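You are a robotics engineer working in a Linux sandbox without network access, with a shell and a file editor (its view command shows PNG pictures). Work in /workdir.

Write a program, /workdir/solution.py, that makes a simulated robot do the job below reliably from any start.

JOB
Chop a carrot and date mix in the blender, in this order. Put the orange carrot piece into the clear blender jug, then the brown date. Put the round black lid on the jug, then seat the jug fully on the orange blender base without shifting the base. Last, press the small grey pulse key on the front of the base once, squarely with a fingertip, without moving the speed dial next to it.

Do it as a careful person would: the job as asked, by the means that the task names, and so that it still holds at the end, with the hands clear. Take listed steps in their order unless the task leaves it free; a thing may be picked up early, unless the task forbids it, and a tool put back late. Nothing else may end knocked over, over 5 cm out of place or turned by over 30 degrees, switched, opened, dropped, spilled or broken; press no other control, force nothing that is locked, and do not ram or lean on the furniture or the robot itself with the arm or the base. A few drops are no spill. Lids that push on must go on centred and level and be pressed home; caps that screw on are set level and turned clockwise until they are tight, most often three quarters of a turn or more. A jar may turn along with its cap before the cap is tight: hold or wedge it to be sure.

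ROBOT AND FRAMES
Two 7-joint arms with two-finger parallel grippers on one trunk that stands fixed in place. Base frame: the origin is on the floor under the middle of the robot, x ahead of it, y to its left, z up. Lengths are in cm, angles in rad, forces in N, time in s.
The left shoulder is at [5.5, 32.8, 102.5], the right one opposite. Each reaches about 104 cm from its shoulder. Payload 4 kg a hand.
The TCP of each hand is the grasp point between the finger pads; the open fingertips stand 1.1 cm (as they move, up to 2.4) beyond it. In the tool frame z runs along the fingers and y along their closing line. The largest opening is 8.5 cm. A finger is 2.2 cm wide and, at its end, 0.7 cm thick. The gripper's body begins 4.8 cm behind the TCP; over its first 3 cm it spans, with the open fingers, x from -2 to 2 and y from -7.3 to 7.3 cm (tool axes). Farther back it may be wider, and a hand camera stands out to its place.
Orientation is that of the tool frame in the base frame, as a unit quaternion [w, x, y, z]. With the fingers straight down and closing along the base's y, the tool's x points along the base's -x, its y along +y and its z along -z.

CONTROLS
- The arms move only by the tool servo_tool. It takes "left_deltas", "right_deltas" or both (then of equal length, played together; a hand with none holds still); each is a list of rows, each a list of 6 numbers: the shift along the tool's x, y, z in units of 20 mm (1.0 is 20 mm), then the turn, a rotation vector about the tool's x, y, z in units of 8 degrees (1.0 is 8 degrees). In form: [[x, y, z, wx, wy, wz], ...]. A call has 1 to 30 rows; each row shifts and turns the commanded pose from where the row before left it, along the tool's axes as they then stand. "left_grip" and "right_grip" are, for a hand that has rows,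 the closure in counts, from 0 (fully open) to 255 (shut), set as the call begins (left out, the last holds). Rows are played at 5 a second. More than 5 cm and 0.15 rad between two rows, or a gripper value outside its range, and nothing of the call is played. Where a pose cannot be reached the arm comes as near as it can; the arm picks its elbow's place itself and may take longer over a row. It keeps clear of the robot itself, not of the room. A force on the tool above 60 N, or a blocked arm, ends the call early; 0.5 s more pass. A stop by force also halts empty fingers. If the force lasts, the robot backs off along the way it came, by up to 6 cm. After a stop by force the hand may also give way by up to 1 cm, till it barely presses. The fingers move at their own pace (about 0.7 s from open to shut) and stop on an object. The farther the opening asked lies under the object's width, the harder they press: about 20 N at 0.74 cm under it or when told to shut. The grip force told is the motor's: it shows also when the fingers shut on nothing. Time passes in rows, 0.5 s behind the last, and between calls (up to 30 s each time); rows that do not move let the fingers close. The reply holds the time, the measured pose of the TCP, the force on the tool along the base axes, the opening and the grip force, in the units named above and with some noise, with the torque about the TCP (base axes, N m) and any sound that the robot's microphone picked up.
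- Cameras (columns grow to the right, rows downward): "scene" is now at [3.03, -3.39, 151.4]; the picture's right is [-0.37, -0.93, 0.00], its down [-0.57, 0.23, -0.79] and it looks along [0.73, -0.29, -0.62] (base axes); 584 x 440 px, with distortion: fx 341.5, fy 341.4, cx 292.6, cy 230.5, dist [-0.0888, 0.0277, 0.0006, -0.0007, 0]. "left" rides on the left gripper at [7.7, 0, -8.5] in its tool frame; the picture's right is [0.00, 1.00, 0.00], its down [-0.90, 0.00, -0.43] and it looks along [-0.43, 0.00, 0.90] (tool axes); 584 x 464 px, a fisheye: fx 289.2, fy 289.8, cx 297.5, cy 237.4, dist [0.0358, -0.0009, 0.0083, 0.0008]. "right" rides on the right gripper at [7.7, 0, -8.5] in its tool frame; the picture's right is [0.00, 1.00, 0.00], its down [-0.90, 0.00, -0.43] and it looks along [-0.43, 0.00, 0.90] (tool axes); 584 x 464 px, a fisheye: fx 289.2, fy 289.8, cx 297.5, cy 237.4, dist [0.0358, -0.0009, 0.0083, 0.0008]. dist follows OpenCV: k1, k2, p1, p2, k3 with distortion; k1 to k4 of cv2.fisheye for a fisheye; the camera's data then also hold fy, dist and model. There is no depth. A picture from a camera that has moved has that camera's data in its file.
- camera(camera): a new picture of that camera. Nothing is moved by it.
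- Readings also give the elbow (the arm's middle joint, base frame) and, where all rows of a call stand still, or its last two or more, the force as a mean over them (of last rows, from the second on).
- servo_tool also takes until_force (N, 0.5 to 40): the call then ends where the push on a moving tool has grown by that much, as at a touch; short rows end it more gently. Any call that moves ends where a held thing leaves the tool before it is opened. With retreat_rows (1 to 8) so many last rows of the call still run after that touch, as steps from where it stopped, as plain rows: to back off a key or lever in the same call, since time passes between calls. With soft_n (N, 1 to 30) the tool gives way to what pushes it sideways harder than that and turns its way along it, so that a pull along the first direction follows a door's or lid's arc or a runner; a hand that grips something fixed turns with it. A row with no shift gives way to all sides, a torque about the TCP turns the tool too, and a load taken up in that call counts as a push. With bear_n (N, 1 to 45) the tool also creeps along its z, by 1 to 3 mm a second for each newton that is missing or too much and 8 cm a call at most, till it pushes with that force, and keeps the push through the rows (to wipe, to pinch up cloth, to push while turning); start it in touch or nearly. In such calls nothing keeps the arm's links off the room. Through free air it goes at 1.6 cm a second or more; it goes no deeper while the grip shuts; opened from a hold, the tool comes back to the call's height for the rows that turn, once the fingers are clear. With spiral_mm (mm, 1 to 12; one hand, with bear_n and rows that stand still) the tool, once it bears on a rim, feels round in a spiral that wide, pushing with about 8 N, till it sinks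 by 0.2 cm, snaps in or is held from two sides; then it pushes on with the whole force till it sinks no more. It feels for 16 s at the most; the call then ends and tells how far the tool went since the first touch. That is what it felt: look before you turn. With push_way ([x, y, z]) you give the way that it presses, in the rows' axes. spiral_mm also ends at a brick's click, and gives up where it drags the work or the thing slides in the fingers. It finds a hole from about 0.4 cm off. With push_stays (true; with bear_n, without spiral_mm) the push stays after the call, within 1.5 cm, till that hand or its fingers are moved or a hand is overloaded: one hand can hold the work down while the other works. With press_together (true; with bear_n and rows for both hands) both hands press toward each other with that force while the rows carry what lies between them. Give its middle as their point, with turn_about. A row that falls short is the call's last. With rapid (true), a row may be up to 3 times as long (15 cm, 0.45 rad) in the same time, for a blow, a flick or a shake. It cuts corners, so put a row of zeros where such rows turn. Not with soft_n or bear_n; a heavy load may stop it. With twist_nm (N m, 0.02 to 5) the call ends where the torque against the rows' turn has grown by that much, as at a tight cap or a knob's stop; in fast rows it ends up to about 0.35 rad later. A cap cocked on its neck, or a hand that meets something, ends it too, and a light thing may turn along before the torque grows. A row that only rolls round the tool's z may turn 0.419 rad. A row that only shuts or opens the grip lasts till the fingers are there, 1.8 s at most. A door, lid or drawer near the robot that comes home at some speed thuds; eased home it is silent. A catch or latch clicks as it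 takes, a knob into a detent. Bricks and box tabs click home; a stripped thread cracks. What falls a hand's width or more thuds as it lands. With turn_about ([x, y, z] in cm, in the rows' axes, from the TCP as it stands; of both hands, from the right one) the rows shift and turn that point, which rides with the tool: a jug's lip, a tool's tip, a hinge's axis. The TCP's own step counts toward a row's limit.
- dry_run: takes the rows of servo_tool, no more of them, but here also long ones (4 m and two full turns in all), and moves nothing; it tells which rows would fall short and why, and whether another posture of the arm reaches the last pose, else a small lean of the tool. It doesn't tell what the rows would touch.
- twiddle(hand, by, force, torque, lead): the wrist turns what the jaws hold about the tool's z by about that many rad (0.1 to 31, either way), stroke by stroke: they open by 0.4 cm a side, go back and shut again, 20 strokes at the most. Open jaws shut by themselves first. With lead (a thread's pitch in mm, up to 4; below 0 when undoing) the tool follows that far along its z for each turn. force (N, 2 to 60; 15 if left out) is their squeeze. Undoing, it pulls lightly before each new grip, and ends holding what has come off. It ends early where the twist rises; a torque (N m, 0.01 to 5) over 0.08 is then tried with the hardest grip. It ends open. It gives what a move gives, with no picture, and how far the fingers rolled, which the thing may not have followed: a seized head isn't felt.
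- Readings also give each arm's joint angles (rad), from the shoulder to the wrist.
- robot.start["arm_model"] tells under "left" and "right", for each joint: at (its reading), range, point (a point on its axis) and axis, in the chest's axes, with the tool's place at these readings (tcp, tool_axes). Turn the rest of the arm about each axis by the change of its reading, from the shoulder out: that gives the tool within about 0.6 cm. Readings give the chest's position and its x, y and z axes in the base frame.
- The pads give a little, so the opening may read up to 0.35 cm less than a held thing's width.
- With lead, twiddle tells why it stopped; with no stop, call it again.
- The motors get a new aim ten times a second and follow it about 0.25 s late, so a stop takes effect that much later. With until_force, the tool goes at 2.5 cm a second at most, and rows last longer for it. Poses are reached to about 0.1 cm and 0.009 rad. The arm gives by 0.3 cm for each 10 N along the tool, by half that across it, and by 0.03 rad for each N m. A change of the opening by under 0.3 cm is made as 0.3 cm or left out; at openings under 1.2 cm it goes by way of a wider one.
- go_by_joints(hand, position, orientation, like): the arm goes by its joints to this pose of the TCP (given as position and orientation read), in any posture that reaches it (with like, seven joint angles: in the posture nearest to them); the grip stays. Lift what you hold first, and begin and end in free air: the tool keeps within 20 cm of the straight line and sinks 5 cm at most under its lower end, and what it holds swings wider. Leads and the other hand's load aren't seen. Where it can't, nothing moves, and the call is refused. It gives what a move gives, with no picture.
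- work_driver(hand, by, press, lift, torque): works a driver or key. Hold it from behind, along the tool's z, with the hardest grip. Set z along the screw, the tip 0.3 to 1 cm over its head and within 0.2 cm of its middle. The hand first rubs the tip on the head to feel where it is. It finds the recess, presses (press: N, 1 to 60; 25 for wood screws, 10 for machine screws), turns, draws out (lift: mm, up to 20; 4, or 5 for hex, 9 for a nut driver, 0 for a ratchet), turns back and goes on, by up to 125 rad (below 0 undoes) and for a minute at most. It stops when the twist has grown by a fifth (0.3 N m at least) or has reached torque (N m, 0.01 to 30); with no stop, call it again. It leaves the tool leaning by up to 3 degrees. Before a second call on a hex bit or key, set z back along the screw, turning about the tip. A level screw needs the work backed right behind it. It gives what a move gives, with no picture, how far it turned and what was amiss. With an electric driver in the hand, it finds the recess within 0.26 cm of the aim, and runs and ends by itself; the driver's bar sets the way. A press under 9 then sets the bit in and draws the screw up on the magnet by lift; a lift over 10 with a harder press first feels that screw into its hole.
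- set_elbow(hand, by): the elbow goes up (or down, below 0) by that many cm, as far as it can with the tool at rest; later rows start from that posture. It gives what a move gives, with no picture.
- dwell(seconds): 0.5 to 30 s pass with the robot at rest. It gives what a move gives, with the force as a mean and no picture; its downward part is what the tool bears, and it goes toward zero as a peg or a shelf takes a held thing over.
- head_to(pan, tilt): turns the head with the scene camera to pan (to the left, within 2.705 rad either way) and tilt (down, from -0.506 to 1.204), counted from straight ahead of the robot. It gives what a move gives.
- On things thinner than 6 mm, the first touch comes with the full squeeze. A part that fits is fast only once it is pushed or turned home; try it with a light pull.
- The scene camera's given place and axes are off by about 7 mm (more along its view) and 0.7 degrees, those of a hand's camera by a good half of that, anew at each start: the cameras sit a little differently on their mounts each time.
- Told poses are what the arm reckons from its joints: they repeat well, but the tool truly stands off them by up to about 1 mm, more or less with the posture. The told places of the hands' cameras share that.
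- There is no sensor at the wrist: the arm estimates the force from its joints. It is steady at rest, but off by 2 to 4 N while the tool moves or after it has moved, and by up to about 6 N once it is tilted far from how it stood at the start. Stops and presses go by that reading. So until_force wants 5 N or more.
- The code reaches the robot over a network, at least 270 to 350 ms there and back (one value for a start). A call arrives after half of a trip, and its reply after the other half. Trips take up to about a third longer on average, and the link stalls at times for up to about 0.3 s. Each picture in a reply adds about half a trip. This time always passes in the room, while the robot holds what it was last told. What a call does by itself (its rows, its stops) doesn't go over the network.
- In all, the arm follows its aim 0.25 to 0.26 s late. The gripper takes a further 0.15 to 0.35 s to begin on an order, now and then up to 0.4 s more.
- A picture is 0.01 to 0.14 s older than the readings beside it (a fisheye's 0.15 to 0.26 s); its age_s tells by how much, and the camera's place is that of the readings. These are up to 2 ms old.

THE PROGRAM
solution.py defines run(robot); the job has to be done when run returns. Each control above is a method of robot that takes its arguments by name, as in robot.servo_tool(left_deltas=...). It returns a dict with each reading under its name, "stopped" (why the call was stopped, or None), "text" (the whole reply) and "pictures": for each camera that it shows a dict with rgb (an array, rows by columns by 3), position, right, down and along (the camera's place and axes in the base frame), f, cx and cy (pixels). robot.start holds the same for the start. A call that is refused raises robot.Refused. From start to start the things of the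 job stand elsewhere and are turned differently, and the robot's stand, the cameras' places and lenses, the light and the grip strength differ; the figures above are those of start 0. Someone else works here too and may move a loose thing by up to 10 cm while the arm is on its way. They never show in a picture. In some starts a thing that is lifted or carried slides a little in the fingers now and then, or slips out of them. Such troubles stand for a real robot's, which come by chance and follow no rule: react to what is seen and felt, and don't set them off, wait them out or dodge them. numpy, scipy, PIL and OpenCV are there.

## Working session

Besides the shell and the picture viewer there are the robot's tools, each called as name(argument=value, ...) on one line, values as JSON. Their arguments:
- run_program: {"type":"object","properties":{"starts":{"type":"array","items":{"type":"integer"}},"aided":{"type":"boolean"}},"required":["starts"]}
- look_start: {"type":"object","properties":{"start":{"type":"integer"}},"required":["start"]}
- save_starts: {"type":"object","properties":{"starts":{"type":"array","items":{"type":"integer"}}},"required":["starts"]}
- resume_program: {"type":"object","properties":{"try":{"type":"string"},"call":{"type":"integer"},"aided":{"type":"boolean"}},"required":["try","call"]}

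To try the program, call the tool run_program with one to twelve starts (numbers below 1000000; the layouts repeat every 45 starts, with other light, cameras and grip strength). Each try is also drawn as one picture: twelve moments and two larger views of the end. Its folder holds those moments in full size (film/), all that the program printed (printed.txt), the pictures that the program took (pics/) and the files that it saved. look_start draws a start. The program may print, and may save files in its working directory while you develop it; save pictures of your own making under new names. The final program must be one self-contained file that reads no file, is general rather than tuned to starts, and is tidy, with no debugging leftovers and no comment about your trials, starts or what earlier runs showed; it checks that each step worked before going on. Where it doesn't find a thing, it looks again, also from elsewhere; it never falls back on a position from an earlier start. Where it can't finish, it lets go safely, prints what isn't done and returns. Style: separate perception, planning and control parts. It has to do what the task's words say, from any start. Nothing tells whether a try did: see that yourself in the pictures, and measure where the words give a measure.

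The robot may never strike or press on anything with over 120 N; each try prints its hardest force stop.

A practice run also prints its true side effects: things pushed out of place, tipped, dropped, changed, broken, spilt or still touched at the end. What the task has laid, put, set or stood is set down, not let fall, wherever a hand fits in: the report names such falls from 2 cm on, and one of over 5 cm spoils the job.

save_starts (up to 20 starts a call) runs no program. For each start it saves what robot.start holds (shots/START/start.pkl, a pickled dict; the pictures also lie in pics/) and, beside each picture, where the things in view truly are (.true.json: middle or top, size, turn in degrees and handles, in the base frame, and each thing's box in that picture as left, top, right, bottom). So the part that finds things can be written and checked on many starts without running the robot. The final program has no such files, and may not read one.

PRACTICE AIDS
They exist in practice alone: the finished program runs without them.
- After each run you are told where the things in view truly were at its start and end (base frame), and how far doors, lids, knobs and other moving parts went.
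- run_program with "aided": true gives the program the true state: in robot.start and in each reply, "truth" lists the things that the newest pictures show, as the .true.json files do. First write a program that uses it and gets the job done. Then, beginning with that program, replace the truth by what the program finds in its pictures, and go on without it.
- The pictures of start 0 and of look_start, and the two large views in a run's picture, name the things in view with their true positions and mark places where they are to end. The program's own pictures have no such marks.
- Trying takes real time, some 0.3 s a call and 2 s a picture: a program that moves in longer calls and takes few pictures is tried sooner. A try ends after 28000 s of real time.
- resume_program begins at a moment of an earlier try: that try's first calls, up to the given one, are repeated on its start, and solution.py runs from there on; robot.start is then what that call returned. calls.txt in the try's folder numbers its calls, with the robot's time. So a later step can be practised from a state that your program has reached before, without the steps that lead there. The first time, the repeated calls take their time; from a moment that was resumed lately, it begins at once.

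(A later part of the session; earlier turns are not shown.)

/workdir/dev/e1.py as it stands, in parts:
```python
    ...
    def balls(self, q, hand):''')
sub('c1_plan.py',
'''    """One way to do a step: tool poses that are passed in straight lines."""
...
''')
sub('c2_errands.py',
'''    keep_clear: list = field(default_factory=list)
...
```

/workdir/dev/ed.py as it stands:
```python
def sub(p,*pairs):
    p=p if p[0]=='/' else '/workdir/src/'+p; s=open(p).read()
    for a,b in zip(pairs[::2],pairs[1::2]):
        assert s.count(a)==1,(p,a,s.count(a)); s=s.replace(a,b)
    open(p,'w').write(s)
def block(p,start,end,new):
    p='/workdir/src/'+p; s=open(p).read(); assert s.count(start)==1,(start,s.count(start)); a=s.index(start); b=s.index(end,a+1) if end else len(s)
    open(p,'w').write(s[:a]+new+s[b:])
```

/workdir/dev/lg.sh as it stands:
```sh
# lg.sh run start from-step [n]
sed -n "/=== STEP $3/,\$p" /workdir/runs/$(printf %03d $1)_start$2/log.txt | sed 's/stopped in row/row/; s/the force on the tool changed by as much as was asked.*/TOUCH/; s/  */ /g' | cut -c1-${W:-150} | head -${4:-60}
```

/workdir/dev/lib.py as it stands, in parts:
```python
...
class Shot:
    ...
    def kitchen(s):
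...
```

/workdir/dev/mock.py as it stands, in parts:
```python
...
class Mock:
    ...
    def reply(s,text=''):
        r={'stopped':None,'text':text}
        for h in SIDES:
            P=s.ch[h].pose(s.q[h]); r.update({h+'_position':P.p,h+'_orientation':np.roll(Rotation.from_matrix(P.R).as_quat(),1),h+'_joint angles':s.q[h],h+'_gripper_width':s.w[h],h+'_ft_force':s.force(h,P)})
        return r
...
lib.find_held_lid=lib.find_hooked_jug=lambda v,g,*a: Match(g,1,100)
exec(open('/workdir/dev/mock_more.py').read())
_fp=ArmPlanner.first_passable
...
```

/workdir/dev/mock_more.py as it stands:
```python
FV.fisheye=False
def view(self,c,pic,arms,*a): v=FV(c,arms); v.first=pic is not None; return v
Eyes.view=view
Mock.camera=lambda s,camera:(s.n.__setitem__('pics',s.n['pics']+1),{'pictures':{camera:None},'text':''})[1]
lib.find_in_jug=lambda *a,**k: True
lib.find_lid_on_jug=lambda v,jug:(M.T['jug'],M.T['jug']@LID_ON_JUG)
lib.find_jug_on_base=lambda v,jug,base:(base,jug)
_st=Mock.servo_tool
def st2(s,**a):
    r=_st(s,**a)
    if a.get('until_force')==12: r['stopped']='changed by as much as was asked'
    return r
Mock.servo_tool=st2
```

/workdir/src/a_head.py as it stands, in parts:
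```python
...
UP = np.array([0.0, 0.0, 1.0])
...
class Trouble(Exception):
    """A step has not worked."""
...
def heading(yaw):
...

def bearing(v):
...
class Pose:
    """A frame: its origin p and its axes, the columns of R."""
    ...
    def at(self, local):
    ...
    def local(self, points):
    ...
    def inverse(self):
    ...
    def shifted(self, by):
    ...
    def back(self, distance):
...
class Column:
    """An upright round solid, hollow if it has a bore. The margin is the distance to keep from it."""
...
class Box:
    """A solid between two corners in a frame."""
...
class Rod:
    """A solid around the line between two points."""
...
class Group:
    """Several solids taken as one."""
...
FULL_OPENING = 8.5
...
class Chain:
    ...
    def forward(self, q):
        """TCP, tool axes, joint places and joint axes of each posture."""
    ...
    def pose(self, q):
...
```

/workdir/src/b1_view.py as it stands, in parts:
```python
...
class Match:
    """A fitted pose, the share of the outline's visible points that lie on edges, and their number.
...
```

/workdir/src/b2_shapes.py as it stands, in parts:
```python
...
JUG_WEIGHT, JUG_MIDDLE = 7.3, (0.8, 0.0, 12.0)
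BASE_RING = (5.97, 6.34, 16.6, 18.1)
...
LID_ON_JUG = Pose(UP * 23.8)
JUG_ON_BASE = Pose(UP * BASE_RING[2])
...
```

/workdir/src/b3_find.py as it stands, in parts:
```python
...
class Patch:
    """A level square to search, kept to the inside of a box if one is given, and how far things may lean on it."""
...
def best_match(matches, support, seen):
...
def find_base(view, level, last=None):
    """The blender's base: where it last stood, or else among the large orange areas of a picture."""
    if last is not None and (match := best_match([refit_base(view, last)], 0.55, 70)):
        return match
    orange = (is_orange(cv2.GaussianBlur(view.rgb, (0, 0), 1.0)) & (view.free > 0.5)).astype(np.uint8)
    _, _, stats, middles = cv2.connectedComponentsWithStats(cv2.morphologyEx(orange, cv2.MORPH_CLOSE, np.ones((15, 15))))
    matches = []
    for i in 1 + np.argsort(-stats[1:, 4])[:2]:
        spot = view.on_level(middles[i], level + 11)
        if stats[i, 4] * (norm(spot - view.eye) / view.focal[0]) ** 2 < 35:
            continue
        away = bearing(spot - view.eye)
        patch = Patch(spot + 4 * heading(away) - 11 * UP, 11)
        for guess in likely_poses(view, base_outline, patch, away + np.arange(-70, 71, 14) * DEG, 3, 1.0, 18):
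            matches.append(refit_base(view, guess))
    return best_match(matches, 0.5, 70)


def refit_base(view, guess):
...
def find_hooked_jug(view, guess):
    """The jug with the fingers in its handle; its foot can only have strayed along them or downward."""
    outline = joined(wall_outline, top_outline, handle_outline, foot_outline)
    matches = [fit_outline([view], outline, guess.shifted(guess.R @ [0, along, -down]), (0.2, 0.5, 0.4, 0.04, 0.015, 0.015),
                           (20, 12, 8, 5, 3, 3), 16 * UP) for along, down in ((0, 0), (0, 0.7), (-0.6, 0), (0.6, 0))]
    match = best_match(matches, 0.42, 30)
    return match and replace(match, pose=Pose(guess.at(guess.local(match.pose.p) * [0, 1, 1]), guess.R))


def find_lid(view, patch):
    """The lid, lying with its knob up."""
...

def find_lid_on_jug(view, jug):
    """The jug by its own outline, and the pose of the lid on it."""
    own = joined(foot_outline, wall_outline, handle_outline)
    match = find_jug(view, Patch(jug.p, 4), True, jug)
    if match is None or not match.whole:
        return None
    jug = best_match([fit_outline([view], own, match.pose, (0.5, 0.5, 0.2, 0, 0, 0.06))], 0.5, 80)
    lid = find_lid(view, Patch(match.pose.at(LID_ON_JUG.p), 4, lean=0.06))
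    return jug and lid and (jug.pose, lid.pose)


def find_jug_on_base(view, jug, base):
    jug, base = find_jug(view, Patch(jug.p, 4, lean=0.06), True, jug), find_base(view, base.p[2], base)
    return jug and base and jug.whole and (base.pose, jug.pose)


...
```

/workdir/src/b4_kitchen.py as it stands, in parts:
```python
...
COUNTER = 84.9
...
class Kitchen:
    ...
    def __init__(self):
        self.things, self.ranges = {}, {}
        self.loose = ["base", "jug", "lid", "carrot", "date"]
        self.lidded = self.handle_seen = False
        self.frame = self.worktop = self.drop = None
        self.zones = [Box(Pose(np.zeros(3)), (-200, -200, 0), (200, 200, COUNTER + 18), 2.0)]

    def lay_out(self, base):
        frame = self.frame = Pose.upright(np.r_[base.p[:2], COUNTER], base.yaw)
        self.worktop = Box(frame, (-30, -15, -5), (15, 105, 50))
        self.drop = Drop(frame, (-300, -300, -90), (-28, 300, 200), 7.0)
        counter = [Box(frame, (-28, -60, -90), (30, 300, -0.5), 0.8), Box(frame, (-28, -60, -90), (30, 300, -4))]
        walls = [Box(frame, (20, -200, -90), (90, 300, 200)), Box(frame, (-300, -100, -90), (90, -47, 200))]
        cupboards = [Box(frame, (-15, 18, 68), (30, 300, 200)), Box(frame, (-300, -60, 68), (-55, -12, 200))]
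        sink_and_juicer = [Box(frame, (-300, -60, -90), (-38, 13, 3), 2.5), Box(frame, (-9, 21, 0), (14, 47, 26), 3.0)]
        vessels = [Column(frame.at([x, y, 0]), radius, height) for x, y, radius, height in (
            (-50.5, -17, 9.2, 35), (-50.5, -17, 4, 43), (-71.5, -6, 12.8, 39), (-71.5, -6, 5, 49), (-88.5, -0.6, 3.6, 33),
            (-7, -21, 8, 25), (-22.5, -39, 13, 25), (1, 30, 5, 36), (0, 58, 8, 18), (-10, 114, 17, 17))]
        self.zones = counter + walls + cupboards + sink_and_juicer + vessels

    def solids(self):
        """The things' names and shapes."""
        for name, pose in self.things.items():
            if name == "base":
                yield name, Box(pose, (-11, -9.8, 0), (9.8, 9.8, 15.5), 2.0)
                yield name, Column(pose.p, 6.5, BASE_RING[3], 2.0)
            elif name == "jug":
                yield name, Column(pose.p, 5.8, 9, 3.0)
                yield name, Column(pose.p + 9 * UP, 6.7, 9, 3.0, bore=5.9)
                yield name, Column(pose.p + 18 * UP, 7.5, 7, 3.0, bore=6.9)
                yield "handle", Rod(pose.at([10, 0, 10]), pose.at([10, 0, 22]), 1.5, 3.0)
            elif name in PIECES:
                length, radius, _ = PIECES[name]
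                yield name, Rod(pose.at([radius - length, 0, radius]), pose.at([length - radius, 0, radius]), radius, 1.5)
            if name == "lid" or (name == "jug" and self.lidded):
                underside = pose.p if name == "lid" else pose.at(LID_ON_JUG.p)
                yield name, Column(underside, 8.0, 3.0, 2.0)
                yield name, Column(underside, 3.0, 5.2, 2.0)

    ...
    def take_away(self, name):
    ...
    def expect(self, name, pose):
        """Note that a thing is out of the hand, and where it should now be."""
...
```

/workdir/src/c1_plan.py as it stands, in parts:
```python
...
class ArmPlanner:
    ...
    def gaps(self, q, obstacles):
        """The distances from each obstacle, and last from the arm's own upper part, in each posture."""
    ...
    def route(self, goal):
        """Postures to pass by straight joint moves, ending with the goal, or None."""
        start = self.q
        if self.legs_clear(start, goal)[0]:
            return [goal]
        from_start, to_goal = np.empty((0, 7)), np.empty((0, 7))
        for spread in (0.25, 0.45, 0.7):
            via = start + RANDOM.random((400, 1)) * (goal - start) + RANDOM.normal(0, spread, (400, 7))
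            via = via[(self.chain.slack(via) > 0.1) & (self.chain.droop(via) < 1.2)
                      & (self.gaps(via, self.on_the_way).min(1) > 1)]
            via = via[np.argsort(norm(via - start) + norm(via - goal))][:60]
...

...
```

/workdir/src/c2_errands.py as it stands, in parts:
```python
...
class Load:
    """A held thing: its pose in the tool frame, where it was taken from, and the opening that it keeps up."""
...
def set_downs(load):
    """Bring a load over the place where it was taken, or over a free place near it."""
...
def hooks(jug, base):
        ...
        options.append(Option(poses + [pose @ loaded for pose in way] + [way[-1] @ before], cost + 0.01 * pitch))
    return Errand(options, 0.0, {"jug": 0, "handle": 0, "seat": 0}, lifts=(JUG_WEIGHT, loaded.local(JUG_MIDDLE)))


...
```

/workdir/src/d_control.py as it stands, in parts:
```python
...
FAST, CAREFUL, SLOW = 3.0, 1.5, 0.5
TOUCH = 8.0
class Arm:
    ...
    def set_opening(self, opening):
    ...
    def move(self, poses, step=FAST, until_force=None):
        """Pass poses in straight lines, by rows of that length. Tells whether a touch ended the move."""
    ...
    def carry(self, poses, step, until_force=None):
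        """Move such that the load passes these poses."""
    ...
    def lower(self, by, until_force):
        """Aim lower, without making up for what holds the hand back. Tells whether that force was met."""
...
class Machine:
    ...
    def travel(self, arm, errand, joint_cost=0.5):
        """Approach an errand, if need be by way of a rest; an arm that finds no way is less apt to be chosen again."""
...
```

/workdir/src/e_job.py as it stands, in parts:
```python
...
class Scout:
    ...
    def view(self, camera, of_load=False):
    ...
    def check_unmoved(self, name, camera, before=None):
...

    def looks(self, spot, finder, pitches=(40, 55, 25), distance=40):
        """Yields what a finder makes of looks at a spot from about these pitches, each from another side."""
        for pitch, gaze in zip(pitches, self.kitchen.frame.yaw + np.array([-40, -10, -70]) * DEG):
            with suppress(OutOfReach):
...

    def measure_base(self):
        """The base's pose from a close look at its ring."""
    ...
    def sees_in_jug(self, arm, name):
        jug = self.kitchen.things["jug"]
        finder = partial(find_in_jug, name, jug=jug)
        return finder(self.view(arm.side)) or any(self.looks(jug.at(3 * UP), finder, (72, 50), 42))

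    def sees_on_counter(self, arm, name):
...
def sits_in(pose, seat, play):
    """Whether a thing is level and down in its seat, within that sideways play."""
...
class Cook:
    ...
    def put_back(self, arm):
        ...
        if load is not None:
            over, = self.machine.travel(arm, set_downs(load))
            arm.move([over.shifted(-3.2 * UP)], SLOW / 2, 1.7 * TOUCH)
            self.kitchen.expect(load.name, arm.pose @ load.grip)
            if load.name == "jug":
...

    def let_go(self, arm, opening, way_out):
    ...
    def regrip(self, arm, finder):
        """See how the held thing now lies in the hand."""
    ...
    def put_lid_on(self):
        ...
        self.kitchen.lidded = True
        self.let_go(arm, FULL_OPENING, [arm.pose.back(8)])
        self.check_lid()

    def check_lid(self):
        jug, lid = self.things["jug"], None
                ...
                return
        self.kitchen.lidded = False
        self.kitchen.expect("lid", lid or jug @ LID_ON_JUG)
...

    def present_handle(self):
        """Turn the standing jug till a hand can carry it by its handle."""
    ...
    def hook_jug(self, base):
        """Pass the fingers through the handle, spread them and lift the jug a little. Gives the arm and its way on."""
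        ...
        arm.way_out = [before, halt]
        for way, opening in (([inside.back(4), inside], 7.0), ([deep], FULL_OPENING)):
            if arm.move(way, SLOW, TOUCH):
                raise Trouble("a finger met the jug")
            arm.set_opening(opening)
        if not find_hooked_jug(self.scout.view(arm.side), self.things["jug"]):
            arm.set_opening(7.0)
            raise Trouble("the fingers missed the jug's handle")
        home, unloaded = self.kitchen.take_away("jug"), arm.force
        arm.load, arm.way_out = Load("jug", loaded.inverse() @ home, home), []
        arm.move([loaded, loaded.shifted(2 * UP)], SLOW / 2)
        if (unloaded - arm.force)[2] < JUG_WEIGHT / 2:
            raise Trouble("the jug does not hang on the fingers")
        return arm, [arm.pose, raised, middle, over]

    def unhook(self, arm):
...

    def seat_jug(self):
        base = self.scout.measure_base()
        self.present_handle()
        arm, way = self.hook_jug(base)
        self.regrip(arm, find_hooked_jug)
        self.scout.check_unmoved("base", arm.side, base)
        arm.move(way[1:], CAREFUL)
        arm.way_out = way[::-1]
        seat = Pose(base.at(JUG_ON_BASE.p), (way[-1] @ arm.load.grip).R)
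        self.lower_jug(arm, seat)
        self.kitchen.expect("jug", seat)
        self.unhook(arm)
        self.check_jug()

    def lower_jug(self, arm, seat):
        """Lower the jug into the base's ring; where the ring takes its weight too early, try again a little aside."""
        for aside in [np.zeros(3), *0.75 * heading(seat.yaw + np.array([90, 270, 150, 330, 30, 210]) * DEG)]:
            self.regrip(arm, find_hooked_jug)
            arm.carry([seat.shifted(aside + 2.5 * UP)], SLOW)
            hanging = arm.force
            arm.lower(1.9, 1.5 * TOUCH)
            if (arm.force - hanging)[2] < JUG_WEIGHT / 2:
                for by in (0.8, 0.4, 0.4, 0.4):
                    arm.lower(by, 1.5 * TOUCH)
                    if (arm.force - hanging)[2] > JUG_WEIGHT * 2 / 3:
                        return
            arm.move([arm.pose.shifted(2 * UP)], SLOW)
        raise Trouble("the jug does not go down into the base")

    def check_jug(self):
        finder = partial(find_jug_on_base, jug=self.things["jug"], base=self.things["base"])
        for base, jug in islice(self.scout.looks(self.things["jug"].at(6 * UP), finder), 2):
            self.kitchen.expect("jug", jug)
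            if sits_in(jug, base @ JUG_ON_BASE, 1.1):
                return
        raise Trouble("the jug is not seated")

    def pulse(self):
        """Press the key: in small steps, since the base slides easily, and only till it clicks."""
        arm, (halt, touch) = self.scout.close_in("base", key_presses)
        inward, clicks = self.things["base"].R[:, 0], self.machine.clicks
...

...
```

View /workdir/dev/v.png

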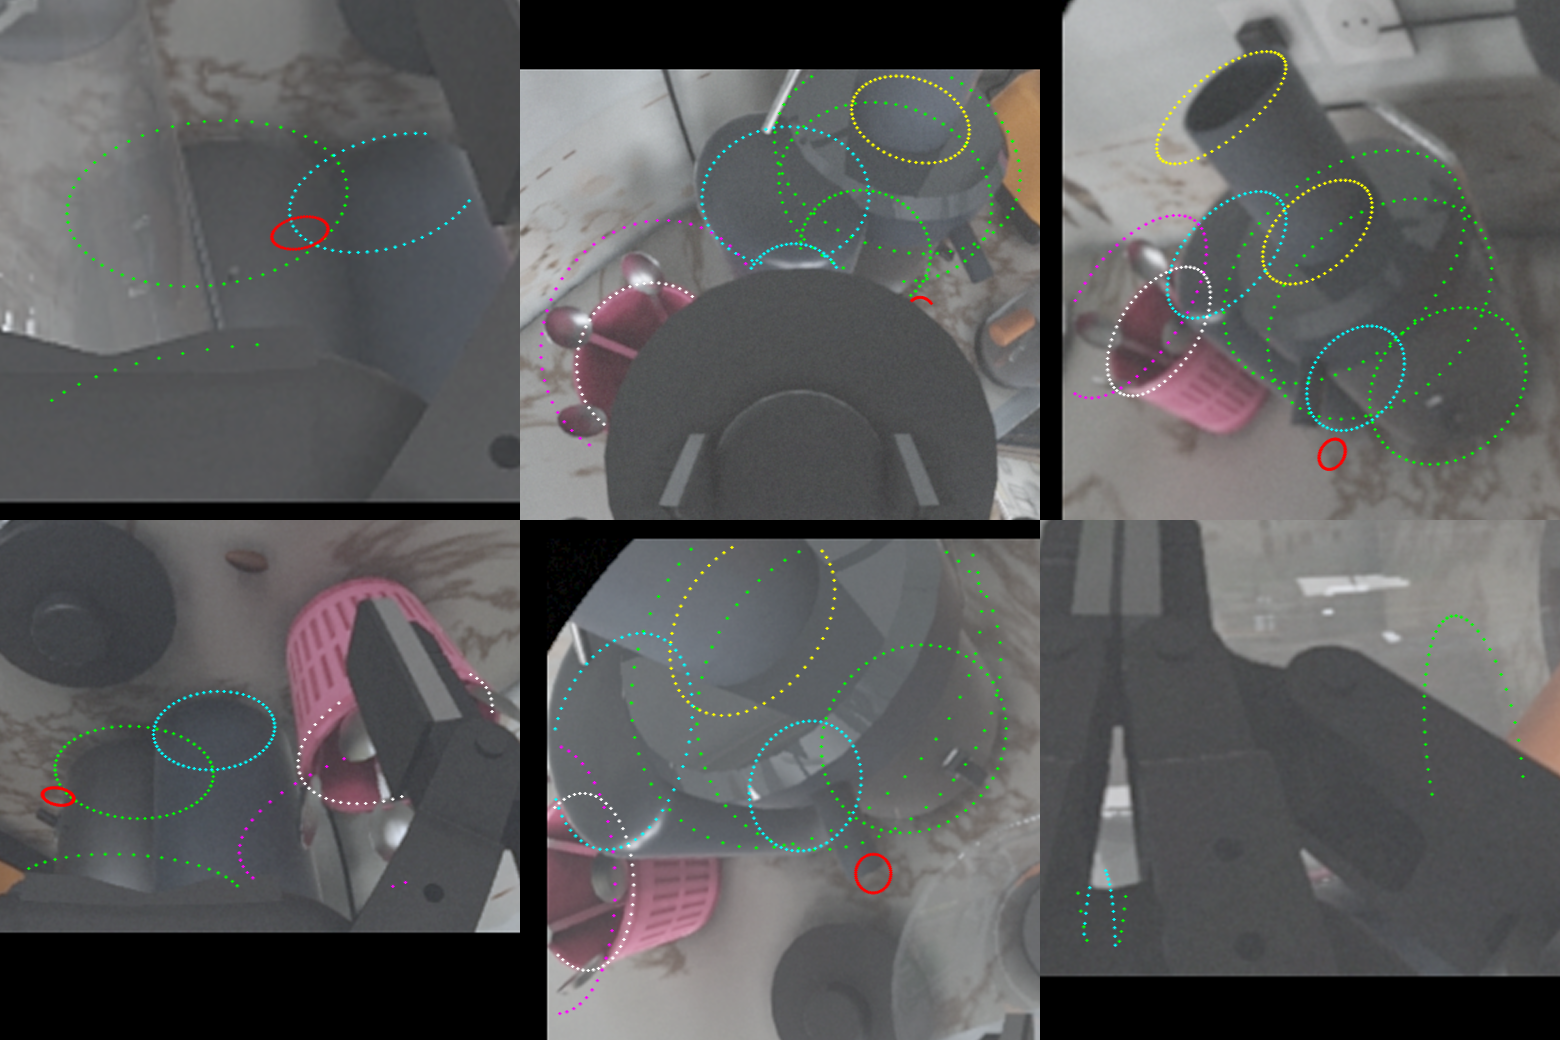

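```bash
cd /workdir/dev; cat > e2.py <<'EOF'
from ed import *
block('b4_kitchen.py','        sink_and_juicer =','    def solids','''        sink = [Box(frame, (-300, -60, -90), (-38, 13, 3), 2.5)]
        juicer = [Column(frame.at([2.7, y, 0]), radius, height) for y, radius, height in (
            (29.3, 9.8, 25), (29.3, 4.8, 36), (41, 6.4, 24))] + [Rod(*frame.at([[-5, 29.5, 19], [-9.5, 29.5, 15.5]]), 2.2)]
        vessels = [Column(frame.at([x, y, 0]), radius, height) for x, y, radius, height in (
            (-50.5, -17, 9.2, 35), (-50.5, -17, 4, 43), (-71.5, -6, 12.8, 39), (-71.5, -6, 5, 49), (-88.5, -0.6, 3.6, 33),
            (-7, -21, 8, 25), (-22.5, -39, 13, 25), (-10, 114, 17, 17))]
        cutlery = [Column(frame.at([0, 58, 0]), 7.4, 13), Column(frame.at([-0.5, 55.5, 13]), 10, 6)]
        self.zones = counter + walls + cupboards + sink + vessels + [Group(juicer, 3.5), Group(cutlery)]

''')
sub('b4_kitchen.py','''                yield name, Column(pose.p, 6.5, BASE_RING[3], 2.0)
''','''                yield name, Column(pose.p, 6.5, BASE_RING[3], 2.0)
                if self.base_may_bear_jug:
                    yield "jug", Column(pose.at(JUG_ON_BASE.p), 8.0, 29)
''','self.lidded = self.handle_seen = False','self.lidded = self.handle_seen = self.base_may_bear_jug = False')
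sub('c2_errands.py',', "seat": 0}','}')
block('b3_find.py','def find_lid_on_jug','def find_jug_on_base','''def find_lid_on_jug(view, jug):
    return find_lid(view, Patch(jug.at(LID_ON_JUG.p), 4, lean=0.06))


''')
sub('b3_find.py','return jug and base and jug.whole and (base.pose, jug.pose)','return jug and base and (base.pose, jug.pose)',
'''(0.2, 0.5, 0.4, 0.04, 0.015, 0.015),''','''(0.2, 0.5, 0.4, 0.02, 0.02, 0.03),''',
'''guess.local(match.pose.p) * [0, 1, 1])''','''guess.local(match.pose.p) * [0.5, 1, 1])''',
'''its foot can only have strayed along them or downward.''','''its foot strays mostly along them or downward.''',
'''    if last is not None and (match := best_match([refit_base(view, last)], 0.55, 70)):
        return match
''','''    if last is not None:
        match = refit_base(view, last)
        if best_match([match], 0.55, 70) or best_match([match], 0.7, 40):
            return match
''')
sub('e_job.py',
'''    def looks(self, spot, finder, pitches=(40, 55, 25), distance=40):
        """Yields what a finder makes of looks at a spot from about these pitches, each from another side."""
''','''    def looks(self, spot, finder, pitches=(40, 55, 25), distance=40, first=None):
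        """Yields what a finder makes of looks at a spot from about these pitches, each from another side.

        An arm that is named as the first begins with a look from where it stands."""
        if first and (found := finder(self.view(first.side))):
            yield found
''',
'''        finder = partial(find_in_jug, name, jug=jug)
        return finder(self.view(arm.side)) or any(self.looks(jug.at(3 * UP), finder, (72, 50), 42))
''','''        return any(self.looks(jug.at(3 * UP), partial(find_in_jug, name, jug=jug), (72, 50), 42, first=arm))
''',
'''            arm.move([over.shifted(-3.2 * UP)], SLOW / 2, 1.7 * TOUCH)
''','''            arm.lower(3.3, (1.7 if load.name == "jug" else 1) * TOUCH)
''','            over, = self.machine.travel(arm, set_downs(load))','            self.machine.travel(arm, set_downs(load))',
'''        self.let_go(arm, FULL_OPENING, [arm.pose.back(8)])
        self.check_lid()
''','''        self.let_go(arm, FULL_OPENING, [arm.pose.back(8)])
        self.check_lid(arm)
''')
block('e_job.py','    def check_lid','        self.kitchen.lidded = False','''    def check_lid(self, arm):
        jug, lid = self.things["jug"], None
        looks = self.scout.looks(jug.at(LID_ON_JUG.p), partial(find_lid_on_jug, jug=jug), (80, 65, 55), 24, first=arm)
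        for lid in (match.pose for match in islice(looks, 2)):
            if sits_in(lid, jug @ LID_ON_JUG, 1.5):
                return
''')
block('e_job.py','    def seat_jug','    def pulse','''    def seat_jug(self):
        if self.kitchen.base_may_bear_jug and self.jug_is_seated():
            return
        base = self.scout.measure_base()
        self.present_handle()
        arm, (raised, middle, over) = self.hook_jug(base)
        self.regrip(arm, find_hooked_jug)
        self.scout.check_unmoved("base", arm.side, base)
        seat = Pose(base.at(JUG_ON_BASE.p), (over @ arm.load.grip).R)
        arm.move([raised], CAREFUL)
        try:
            arm.move([middle, over], CAREFUL)
            self.lower_jug(arm, seat)
        except Trouble:
            arm.way_out = [arm.pose.shifted((over.p - arm.pose.p) * UP), middle, raised]
            raise
        self.kitchen.expect("jug", seat)
        self.kitchen.base_may_bear_jug = True
        self.unhook(arm)
        if not self.jug_is_seated():
            raise Trouble("the jug is not seated")

    def lower_jug(self, arm, seat):
        """Lower the jug into the base's ring; where the ring takes its weight too early, try again away from there."""
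        for _ in range(7):
            self.regrip(arm, find_hooked_jug)
            arm.carry([seat.shifted(2.5 * UP)], SLOW)
            force, torque = arm.force, arm.torque
            arm.lower(1.9, 1.5 * TOUCH)
            if (relief := (arm.force - force)[2]) > JUG_WEIGHT / 2:
                contact = arm.pose.p + 100 * np.cross(UP, arm.torque - torque) / relief
                seat = seat.shifted(-0.55 * heading(bearing(contact - seat.p)))
            else:
                for by in (0.8, 0.4, 0.4, 0.4):
                    arm.lower(by, 1.5 * TOUCH)
                    if (arm.force - force)[2] > JUG_WEIGHT * 2 / 3:
                        return
            arm.move([arm.pose.shifted(2 * UP)], SLOW)
        raise Trouble("the jug does not go down into the base")

    def jug_is_seated(self):
        finder = partial(find_jug_on_base, jug=self.things["jug"], base=self.things["base"])
        for base, jug in islice(self.scout.looks(self.things["jug"].at(6 * UP), finder), 2):
            self.kitchen.expect("jug", jug)
            if sits_in(jug, base @ JUG_ON_BASE, 1.1):
                return True
        return False

''')
sub('e_job.py','''Load("jug", loaded.inverse() @ home, home), []''','''Load("jug", loaded.inverse() @ home.shifted(0.35 * home.R[:, 0]), home), []''',
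'return arm, [arm.pose, raised, middle, over]','return arm, [raised, middle, over]')
EOF
./py e2.py; W=190 sh lg.sh 22 15 seat_jug 130 | grep -v " see .* \(lid\|base\)"
```

```text
 139 === STEP seat_jug
 139 plan R cost 0.31 (0.17) lead 3 route None yaw -10 pitch 38 [ 0.38 0.85 0.15 0.75 -0.41 0.7 0.39]
 147 R servo 26 [-13. 2.4 25.2] F [-0.4 0.2 -0.1] w 8.52
 147 PIC 20 right eye [-14.2 2.5 36.2]
 152 R servo 7 _grip=255 [-12.9 2.3 25.3] F [-0.3 0.2 0.5] w 0.0
 152 plan R cost 0.66 (0.00) lead None route 3 yaw -42 pitch -2 [ 1.05 0.82 -0.05 2.02 -1.11 -1.51 -1.39]
 156 R JOINTS err 0.02 q [ 0.31 0.63 0.26 1.15 -0.81 -0.1 -0.36] [-23.8 -18. 42.4] F [-0.3 0.2 -0.3] w 0.0
 161 R JOINTS err 0.00 q [ 0.84 0.64 0.14 1.86 -1.14 -1.22 -0.87] [-34.3 6. 26.8] F [-0.9 0.3 -0.8] w 0.0
 163 R JOINTS err 0.01 q [ 1.05 0.82 -0.05 2.02 -1.11 -1.51 -1.39] [-34.9 24.6 17.5] F [-0.5 -0.2 0.1] w 0.0
 163 plan R cost 0.00 (0.00) lead 1 route None yaw -42 pitch -2 [ 1.06 0.82 -0.04 2.02 -1.11 -1.5 -1.39]
 164 R servo 2 [-34.9 24.6 17.5] F [-1.1 -0.2 -0.2] w 0.0
 164 PIC 21 right eye [-45.8 24.1 16.3]
 164 see 21 r jug s0.62 n164 err [0.01 0.03 0.05] 1deg
 168 R servo 7 [-28.8 19. 15.9] F [-2. 0.1 -0.3] w 0.0
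 168 PIC 22 right eye [-39.7 18.2 14.6]
 168 see 22 r jug s0.58 n154 err [-0.01 0.06 0.06] 1deg
 172 R servo 12 force=8.0 [-25. 15.2 15.9] F [-0.9 0.3 0.5] w 0.0
 175 R servo 7 _grip=45 [-25. 15.3 15.9] F [-1. 0.3 0.6] w 7.0
 176 R servo 4 force=8.0 [-24.1 14.4 16.1] F [-0.8 -0.3 0.4] w 7.0
 179 R servo 7 _grip=0 [-24.1 14.4 16. ] F [-1.7 1. -2.8] w 8.4
 179 PIC 23 right eye [-35. 13.5 14.9]
 179 HELD 23 find_hooked_jug s0.73 n80 err [-0.04 0.16 0.02] 2deg
 184 R servo 15 [-24. 14.4 18.1] F [-0.2 0.3 -6.6] T [-0.13 0.11 -0.26] w 8.44
 184 PIC 24 right eye [-34.9 13.6 16.6]
 184 HELD 24 find_hooked_jug s0.76 n77 err [ 0.01 0.16 -0.01] 1deg tilt 0.7/0
 184 PIC 25 right eye [-34.9 13.6 16.6]
 192 R servo 30 [-10.5 -2.2 37.1] F [-1.6 1. -5.4] T [-0.29 0.11 -0.08] w 8.44
 195 R servo 6 [-3.9 -6.1 34.1] F [-1.7 0.5 -2. ] T [ 0.17 0.35 -0.03] w 8.44 !! row 6 (right hand): the arm was blocked (hand on something outside); the commanded pose is now the measured o
 195 PRINT Trouble: the right arm met something.
 195 plan R cost 0.25 (0.15) lead 3 route None yaw -41 pitch -1 [ 0.8 0.84 0.07 1.82 -0.83 -1.22 -1.41]
 199 R servo 18 [-25.6 12.4 19. ] F [-2.5 0.2 -6.9] T [-0.18 -0.02 0. ] w 8.44
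 203 R servo 14 force=13.6 [-25.7 12.5 16. ] F [-0.3 -0.6 -3.2] T [-0.01 0.14 0.14] w 8.44
 205 R servo 7 [-25.8 12.5 16.1] F [ 0.1 0.2 -0.8] w 8.48
 208 R servo 7 _grip=75 [-25.8 12.5 16. ] F [-0.6 0.4 0.7] w 6.08
 210 R servo 4 [-26.9 13.4 16. ] F [-1.4 0.3 0.3] w 6.08
 212 R servo 7 _grip=210 [-26.9 13.4 16. ] F [-1.4 0.3 0.2] w 1.48
 214 R servo 5 [-30.9 17. 15.8] F [-1.1 -0.1 0. ] w 1.48
 214 plan R cost 0.83 (0.17) lead None route 3 yaw -10 pitch 39 [ 0.36 0.84 0.08 0.76 -0.33 0.69 0.36]
 217 R JOINTS err 0.00 q [ 0.96 1.03 -0.07 2.16 -0.92 -1.26 -1.34] [-38.8 24. -3.7] F [-0.6 0.8 -0.6] w 1.48
 222 R JOINTS err 0.02 q [ 0.23 -0.26 -0.01 2.23 -0.47 -1.26 0.12] [-67.6 2. 66.5] F [-2. -0.7 -0.3] w 1.48
 229 R JOINTS err 0.03 q [ 0.36 0.84 0.08 0.76 -0.33 0.69 0.36] [-13. 2.5 25.3] F [0.3 0.3 0.8] w 1.48
 229 plan R cost 0.18 (0.17) lead 1 route None yaw -10 pitch 39 [ 0.34 0.84 0.05 0.76 -0.3 0.68 0.34]
 230 R servo 2 [-13.1 2.4 25.3] F [-0.5 0.1 0.4] w 1.48
 233 R servo 7 _grip=0 [-13.1 2.5 25.4] F [-0.2 1. -0.4] w 8.52
 233 PIC 26 right eye [-14.2 2.6 36.3]
 239 R servo 7 _grip=255 [-13.1 2.5 25.4] F [-0.2 1. -0.3] w 0.0
 239 plan R cost 0.67 (0.00) lead None route 3 yaw -41 pitch -1 [ 1.08 0.79 0.04 2.13 -1.07 -1.47 -1.5 ]
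 243 R JOINTS err 0.03 q [ 0.44 0.28 0.16 1.02 -0.7 -0.23 -0.29] [-31.9 0.4 79.6] F [-2.3 0. 0. ] w 0.0
 246 R JOINTS err 0.01 q [ 1.03 0.29 -0.01 1.97 -1.16 -1.03 -1.03] [-34.9 25.3 35.6] F [-1. -0.3 -0.3] w 0.0
 249 R JOINTS err 0.00 q [ 1.08 0.79 0.04 2.13 -1.07 -1.47 -1.5 ] [-37. 22.3 17.4] F [-0.3 1.1 0.6] w 0.0
 249 plan R cost 0.00 (0.00) lead 1 route None yaw -41 pitch -1 [ 1.08 0.79 0.04 2.13 -1.06 -1.48 -1.5 ]
 250 R servo 2 [-37. 22.2 17.5] F [0. 1. 0.7] w 0.0
 250 PIC 27 right eye [-47.9 21.6 16.3]
 250 see 27 r jug s0.56 n166 err [-0.12 -0.03 0.1 ] 1deg
 250 plan R cost 0.02 (0.00) lead 1 route None yaw -43 pitch -1 [ 1.08 0.8 0.04 2.06 -1.13 -1.46 -1.44]
 252 R servo 2 [-36.2 22. 17.6] F [-2. -0.1 -0.4] w 0.0
 252 PIC 28 right eye [-47.2 21.8 16.4]
 252 see 28 r jug s0.55 n164 err [-0.08 0. 0.1 ] 1deg
 255 R servo 7 [-30.4 16.4 15.8] F [-1.2 1.3 -0.6] w 0.0
 255 PIC 29 right eye [-41.4 16.4 14.6]
 255 see 29 r jug s0.52 n153 err [-0.15 0.02 0.09] 1deg
 260 R servo 13 force=8.0 [-26.6 12.5 16. ] F [-0.8 0.1 -0.1] w 0.0
 263 R servo 7 _grip=45 [-26.6 12.5 16. ] F [-0.8 0.1 0.1] w 7.0
 264 R servo 4 force=8.0 [-25.7 11.5 16. ] F [-1.8 1.2 -0.2] w 7.0
 267 R servo 7 _grip=0 [-25.7 11.5 16. ] F [-1.7 1.6 -3.1] w 8.4
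 267 PIC 30 right eye [-36.6 11.4 14.8]
 267 HELD 30 find_hooked_jug s0.72 n79 err [-0.12 0.22 0.1 ] 2deg
 271 R servo 14 [-25.6 11.7 18.2] F [-1.5 0.4 -6.7] T [-0.22 0. -0.14] w 8.44
 271 PRINT Trouble: the jug does not hang on the fingers.
 271 plan R cost 0.00 (0.00) lead 1 route None yaw -43 pitch -1 [ 0.85 0.85 0.11 1.77 -0.92 -1.2 -1.38]
 272 R servo 2 [-25.6 11.7 19.2] F [-2.1 0.8 -6.7] T [-0.3 0.05 -0.05] w 8.44
 276 R servo 14 force=13.6 [-25.6 11.6 16.1] F [-0.3 -0.4 -2.9] T [-0.33 0.28 0.17] w 8.44
 278 R servo 7 [-25.7 11.6 16. ] F [-0.9 0.2 -1.1] w 8.48
 281 R servo 7 _grip=75 [-25.7 11.6 16. ] F [-1. 0.3 -1.2] w 6.0
 283 R servo 4 [-26.5 12.5 16. ] F [-0.6 0.3 -0.7] w 6.0
 286 R servo 7 _grip=210 [-26.5 12.4 16. ] F [-0.6 0.2 -0.8] w 1.52
 288 R servo 5 [-30.6 16.2 15.8] F [-0.6 1. -0.2] w 1.52
 288 plan R cost 1.47 (0.17) lead None route 3 yaw -10 pitch 39 [ 0.53 0.87 0.61 0.78 -0.89 0.79 0.58]
 292 R JOINTS err 0.00 q [ 1.09 0.72 0.28 2.06 -1.29 -1.38 -1.03] [-41.8 10. 23.1] F [-1.3 0.7 -1. ] w 1.52
 297 R JOINTS err 0.10 q [ 0.72 0.52 0.78 1.26 -1.05 0.06 0.16] [-25.9 -10.5 47.6] F [-0.8 1.3 -0.6] w 1.52
 300 R JOINTS err 0.06 q [ 0.53 0.87 0.61 0.78 -0.89 0.79 0.58] [-13.1 2.4 25.4] F [ 0.3 -1. -1. ] w 1.52
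 300 plan R cost 0.79 (0.17) lead 1 route None yaw -10 pitch 39 [ 0.52 0.86 0.55 0.77 -0.84 0.78 0.56]
 302 R servo 2 [-13. 2.4 25.4] F [0.1 0.1 0. ] w 1.52
 305 R servo 7 _grip=0 [-13.1 2.4 25.5] F [0.1 0. 0.1] w 8.52
 305 PIC 31 right eye [-14.2 2.5 36.4]
 309 R servo 7 _grip=255 [-13.1 2.5 25.5] F [0.1 0.1 0. ] w 0.0
 309 plan R cost 0.60 (0.15) lead 3 route None yaw -44 pitch 12 [ 0.85 0.57 -0.2 1.97 -1.24 -1.18 -1.06]
 315 R servo 26 [-34.7 20.6 20.5] F [-0.6 0.4 -0.3] w 0.0
 315 PIC 32 right eye [-45.7 20.5 21.3]
 315 see 32 r jug s0.56 n159 err [-0.01 0.07 0.1 ] 1deg
 318 R servo 7 [-30.6 16.2 15.8] F [-2. 0.2 -0.6] w 0.0
 318 PIC 33 right eye [-41.6 16.1 14.7]
 318 see 33 r jug s0.55 n154 err [-0.1 0.03 0.01] -1deg
 323 R servo 13 force=8.0 [-27. 12.4 16. ] F [-1.2 1.5 -1. ] w 0.0
 326 R servo 7 _grip=45 [-27. 12.3 16. ] F [-1.2 1.6 -1.1] w 7.04
 327 R servo 4 force=8.0 [-26.1 11.3 16. ] F [-1. 0. 0.5] w 7.04
 330 R servo 7 _grip=0 [-26.1 11.3 16. ] F [-0.4 0.3 1.9] w 8.4
 330 PIC 34 right eye [-37. 11.3 14.8]
 330 HELD 34 find_hooked_jug s0.72 n77 err [-0.06 0.02 0.07] -1deg
 334 R servo 15 [-26. 11.4 18. ] F [-1. 0.8 -6.3] T [-0.2 0.18 -0.29] w 8.52
 334 PIC 35 right eye [-36.9 11.5 16.4]
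 334 HELD 35 find_hooked_jug s0.78 n80 err [-0.01 0.49 0.09] -1deg tilt 0.5/2
 334 PIC 36 right eye [-36.9 11.5 16.5]
 342 R servo 30 [-11.1 -4.3 37.1] F [-1. 0.2 -5.9] T [-0.16 0.13 0.01] w 8.52
 345 R servo 6 [-5.4 -7. 34.2] F [-1.7 1.1 -3.2] T [ 0.04 0.01 -0.06] w 8.48 !! row 6 (right hand): the arm was blocked (hand on something outside); the commanded pose is now the measured on
 345 PRINT Trouble: the right arm met something.
 345 plan R cost 0.10 (0.00) lead 3 route None yaw -45 pitch -2 [ 0.77 0.85 -0.01 1.77 -0.91 -1.28 -1.32]
 349 R servo 18 [-26. 11.7 19. ] F [-1.6 0.8 -6.3] T [-0.25 0.18 0.05] w 8.6
 353 R servo 14 force=13.6 [-26. 11.8 16. ] F [-1.1 -0.7 0.1] T [0.19 0.11 0.25] w 8.52
 355 R servo 7 [-26.1 11.6 15.9] F [-2.3 0.8 -0.1] w 8.52
 358 R servo 7 _grip=75 [-26.1 11.6 15.9] F [-1.2 0.6 -0.3] w 6.04
 360 R servo 4 [-26.9 12.6 15.8] F [-0.4 0.8 0.1] w 6.04
 363 R servo 7 _grip=210 [-26.9 12.6 15.9] F [-1.8 0.2 0.7] w 1.56
 364 R servo 5 [-30.8 16.5 15.7] F [-0.5 0.2 -0.4] w 1.56
 364 plan R cost 1.46 (0.17) lead None route 3 yaw -10 pitch 39 [ 0.49 0.85 0.46 0.77 2.39 -0.76 -2.61]
 372 R JOINTS err 0.02 q [ 1.2 1.01 0.49 2.34 -0.98 -1.75 -2.77] [-43.3 16.2 23.8] F [-1.3 -0.5 0.3] w 1.56
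 378 R JOINTS err 0.06 q [ 0.6 0.72 1.31 0.88 -0.01 -1.21 -0.91] [-33.2 8.6 83.3] F [-2.9 -2. -0.5] w 1.56
 386 R JOINTS err 0.05 q [ 0.49 0.85 0.46 0.77 2.39 -0.76 -2.61] [-13.1 2.4 25.4] F [0.4 0. 0.5] w 1.56
```

```bash
cd /workdir/dev; cat > e3.py <<'EOF'
from ed import *
sub('b4_kitchen.py','''                if self.base_may_bear_jug:
                    yield "jug", Column(pose.at(JUG_ON_BASE.p), 8.0, 29)
''','',' = self.base_may_bear_jug','')
sub('e_job.py','''        self.kitchen.base_may_bear_jug = True
''','','self.kitchen.base_may_bear_jug and','self.things["jug"].p[2] > COUNTER + 5 and',
'''        for way, opening in (([inside.back(4), inside], 7.0), ([deep], FULL_OPENING)):
            if arm.move(way, SLOW, TOUCH):
                raise Trouble("a finger met the jug")
            arm.set_opening(opening)
''','''        unloaded = [arm.force]
        for way, opening in (([inside.back(4), inside], 7.0), ([deep], FULL_OPENING)):
            if arm.move(way, SLOW, TOUCH):
                raise Trouble("a finger met the jug")
            unloaded.append(arm.force)
            arm.set_opening(opening)
''','home, unloaded = self.kitchen.take_away("jug"), arm.force','home = self.kitchen.take_away("jug")',
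'if (unloaded - arm.force)[2] < JUG_WEIGHT / 2:','if (np.mean(unloaded, 0) - arm.force)[2] < JUG_WEIGHT / 3:')
sub('c1_plan.py','''        from_start, to_goal = np.empty((0, 7)), np.empty((0, 7))
''','''        from_start, to_goal = np.empty((0, 7)), np.empty((0, 7))
        lowest = self.chain.forward([start, goal])[0][:, 2].min() - 2
''','''                      & (self.gaps(via, self.on_the_way).min(1) > 1)]''','''                      & (self.chain.forward(via)[0][:, 2] > lowest) & (self.gaps(via, self.on_the_way).min(1) > 1)]''')
sub('/workdir/dev/mock_more.py',"lambda v,jug:(M.T['jug'],M.T['jug']@LID_ON_JUG)","lambda v,jug:Match(M.T['jug']@LID_ON_JUG,1,100)")
sub('/workdir/dev/mock.py',"h+'_ft_force':s.force(h,P)","h+'_ft_force':s.force(h,P),h+'_ft_torque':np.zeros(3)")
EOF
./py e3.py; V=1 ./py mock.py 15 6 27
```

```text
15 40    carrot L cost 0.15 (0.00) lead 1 route None [-21.  68.  11.] yaw 80 pitch 90 [-2.64 -0.34 -2.    1.96 -0.36  1.06 -1.31] 1s
   carrot L cost 1.50 (0.42) lead 3 route None [-19.  21.  32.] yaw -70 pitch 60 [-2.67 -0.55 -2.66  0.86 -0.47  1.29  0.43] 2s
   date L cost 2.38 (1.49) lead 3 route None [-17.  54.  10.] yaw 16 pitch 64 [-2.63 -0.33 -2.67  1.93  0.36  0.73  1.52] 7s
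   date L cost 1.03 (0.42) lead 3 route None [-19.  21.  32.] yaw -40 pitch 60 [-2.48 -0.6  -2.52  0.81 -0.24  1.3  -0.22] 8s
   put_lid_on L cost 0.60 (0.32) lead 3 route None [-23.  44.  12.] yaw -20 pitch 59 [-2.13 -0.3  -2.3   2.    0.12  0.49 -0.69] 9s
   put_lid_on L cost 0.13 (0.07) lead 3 route None [-17.  50.  35.] yaw -25 pitch 59 [-2.29 -0.02 -2.33  1.48  0.15  1.15 -0.33] 9s
   seat_jug L cost 0.22 (0.16) lead 1 route None [-33.  37.  33.] yaw -65 pitch 59 [-2.17 -0.02 -2.53  1.55 -0.06  1.05  0.09] 10s
   seat_jug R cost 0.32 (0.17) lead 3 route None [-13.   2.  25.] yaw -10 pitch 39 [ 0.38  0.84  0.15  0.76 -0.42  0.69  0.39] 10s
   seat_jug R cost 0.35 (0.28) lead 1 route None [-54.  18.  47.] yaw -15 pitch 59 [ 0.66 -0.02  0.24  1.13 -0.    1.51  0.02] 19s
   seat_jug L cost 1.94 (0.20) lead None route 2 [-35.  24.  17.] yaw -41 pitch -2 [ 0.71  0.85 -0.43  2.17 -0.91 -1.77  2.  ] 21s
   seat_jug L cost 1.19 (0.20) lead 3 route None [-35.  24.  17.] yaw -41 pitch -2 [ 0.71  0.85 -0.43  2.17 -0.91 -1.77  2.  ] 22s
   seat_jug L cost 0.27 (0.00) lead 1 route None [-20.  17.  38.] yaw -40 pitch 25 [-0.01  0.61 -1.14  1.35 -1.51 -1.12  1.75] 22s
   pulse R cost 1.62 (1.22) lead 3 route None [-20.  -3.  12.] yaw -12 pitch 5 [ 0.39  1.01  0.37  1.6  -2.79  1.03  1.09] 24s
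   stand_back R cost 0.25 (0.07) lead 1 route None [-29.   5.  30.] yaw -10 pitch 28 [-0.23  0.46 -0.71  1.57 -2.79 -0.16 -0.04] 24s
Done.
     lllllrr {'servo': 68, 'joints': 2, 'pics': 24} t 218 cpu 24 gap (1.2, 'left', 14, 'date') [1.5, 2.4, 0.6, 1.9, 1.6, 0.2]
6 47    carrot L cost 0.11 (0.00) lead 1 route None [-21.  68.  11.] yaw -100 pitch 90 [-1.4   0.23 -1.03  2.04  0.24  0.99  1.18] 1s
   carrot L cost 1.34 (0.05) lead 3 route None [-19.  21.  32.] yaw -46 pitch 75 [ 0.11  0.76 -0.75  0.45  0.66  1.78 -0.41] 3s
   date L cost 0.38 (0.18) lead 3 route None [-20.  73.  11.] yaw 20 pitch 77 [-1.03  0.02 -0.45  2.2   0.18  0.76 -0.7 ] 4s
   date L cost 0.42 (0.05) lead 3 route None [-19.  21.  32.] yaw -46 pitch 75 [ 0.1   0.77 -0.83  0.45  0.73  1.79 -0.42] 4s
   put_lid_on L cost 0.46 (0.32) lead 3 route None [-23.  45.  12.] yaw -26 pitch 59 [-0.56  0.19 -0.91  2.15  0.87  0.62 -1.32] 5s
   put_lid_on L cost 0.28 (0.08) lead 1 route None [-22.  50.  35.] yaw -16 pitch 60 [-0.91 -0.19 -0.85  1.59  0.1   1.21 -0.5 ] 5s
   seat_jug L cost 0.28 (0.17) lead 1 route None [-36.  32.  33.] yaw -71 pitch 59 [-0.85  0.16 -1.46  1.55  0.25  1.06 -1.77] 6s
   seat_jug R cost 0.82 (0.12) lead None route 3 [-13.   4.  25.] yaw -16 pitch 39 [ 0.51  0.97  0.05  0.5  -0.08  0.79  0.05] 6s
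   seat_jug R cost 0.16 (0.12) lead 1 route None [-13.   4.  25.] yaw -16 pitch 39 [ 0.51  0.97  0.05  0.5  -0.08  0.79  0.05] 6s
   seat_jug R cost 0.46 (0.30) lead 1 route None [-58.  15.  47.] yaw -21 pitch 59 [ 0.49 -0.01  0.08  1.12 -0.01  1.51  0.02] 10s
   seat_jug L cost 1.25 (0.20) lead None route 2 [-35.  24.  17.] yaw -41 pitch -2 [ 1.07  0.77  0.11  2.28 -1.08 -1.5   1.72] 13s
   seat_jug L cost 0.49 (0.20) lead 1 route None [-35.  24.  17.] yaw -41 pitch -2 [ 1.07  0.77  0.11  2.28 -1.08 -1.5   1.72] 13s
   seat_jug L cost 0.16 (0.05) lead 1 route None [-19.  21.  34.] yaw -46 pitch 18 [ 0.08  0.24 -0.45  1.86 -1.24 -0.56  1.12] 13s
   pulse R cost 1.81 (1.06) lead None route 2 [-20.  -3.  12.] yaw -12 pitch 0 [ 0.47  1.1   0.32  1.44  0.3  -1.05 -0.44] 15s
   pulse R cost 1.17 (1.06) lead 1 route None [-20.  -3.  12.] yaw -12 pitch 0 [ 0.47  1.1   0.32  1.44  0.3  -1.05 -0.44] 16s
   stand_back R cost 0.06 (0.00) lead 1 route None [-29.   9.  28.] yaw -16 pitch 16 [ 0.72  0.46  0.33  1.78  0.36 -0.41 -0.45] 16s
Done.
     lllllrr {'servo': 67, 'joints': 7, 'pics': 24} t 230 cpu 15 gap (1.3, 'left', 2, 'carrot') [1.3, 0.4, 0.5, 1.3, 1.8, 0.1]
27 42    carrot L cost 0.09 (0.00) lead 1 route None [-21.  68.  11.] yaw 80 pitch 89 [ 0.25  0.13  0.68  2.07 -0.1   0.97 -1.65] 1s
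   carrot L cost 1.45 (0.42) lead 3 route None [-19.  21.  32.] yaw -42 pitch 59 [ 0.53  0.5   0.16  0.93  0.13  1.24 -0.42] 2s
   date L cost 1.29 (0.97) lead 3 route None [-16.  68.  10.] yaw -42 pitch 65 [ 0.35  0.04  1.02  2.29 -0.56  0.56 -2.03] 4s
   date L cost 0.55 (0.42) lead 3 route None [-19.  21.  32.] yaw -42 pitch 59 [ 0.65  0.5   0.4   0.93 -0.03  1.24 -0.33] 5s
   put_lid_on L cost 0.41 (0.32) lead 3 route None [-23.  45.  12.] yaw -22 pitch 59 [ 0.87  0.18  0.53  2.1   0.49  0.54 -1.09] 5s
   put_lid_on L cost 0.13 (0.08) lead 3 route None [-16.  50.  35.] yaw -27 pitch 59 [ 0.64 -0.06  0.5   1.55  0.24  1.17 -0.44] 6s
   seat_jug L cost 0.21 (0.15) lead 1 route None [-31.  36.  33.] yaw -67 pitch 59 [ 0.72  0.01  0.31  1.57 -0.02  1.05  0.03] 6s
   seat_jug R cost 0.30 (0.16) lead 3 route None [-13.   3.  25.] yaw -12 pitch 38 [ 0.43  0.81  0.17  0.82 -0.41  0.66  0.37] 6s
   seat_jug R cost 0.34 (0.28) lead 1 route None [-53.  17.  47.] yaw -17 pitch 59 [ 0.7  -0.02  0.27  1.13 -0.    1.51  0.02] 12s
   seat_jug L cost 1.28 (0.19) lead None route 2 [-35.  22.  19.] yaw -62 pitch 2 [ 0.28  0.82 -0.77  2.34 -0.47 -1.65  2.2 ] 14s
   seat_jug L cost 0.59 (0.19) lead 1 route None [-35.  22.  19.] yaw -62 pitch 2 [ 0.28  0.82 -0.77  2.34 -0.47 -1.65  2.2 ] 14s
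   seat_jug L cost 0.19 (0.04) lead 1 route None [-17.  15.  43.] yaw -42 pitch 45 [0.59 0.61 0.33 0.54 0.09 1.3  2.76] 15s
   pulse R cost 1.52 (1.22) lead 3 route None [-20.  -3.  12.] yaw -12 pitch 4 [ 0.41  1.    0.37  1.62 -2.78  1.05  1.09] 17s
   stand_back R cost 0.30 (0.07) lead 3 route None [-29.   6.  30.] yaw -12 pitch 28 [-0.15  0.42 -0.64  1.61 -2.72 -0.14 -0.17] 17s
Done.
     lllllrr {'servo': 69, 'joints': 2, 'pics': 24} t 223 cpu 16 gap (1.3, 'left', 2, 'carrot') [1.4, 1.3, 0.4, 1.3, 1.5, 0.3]
```

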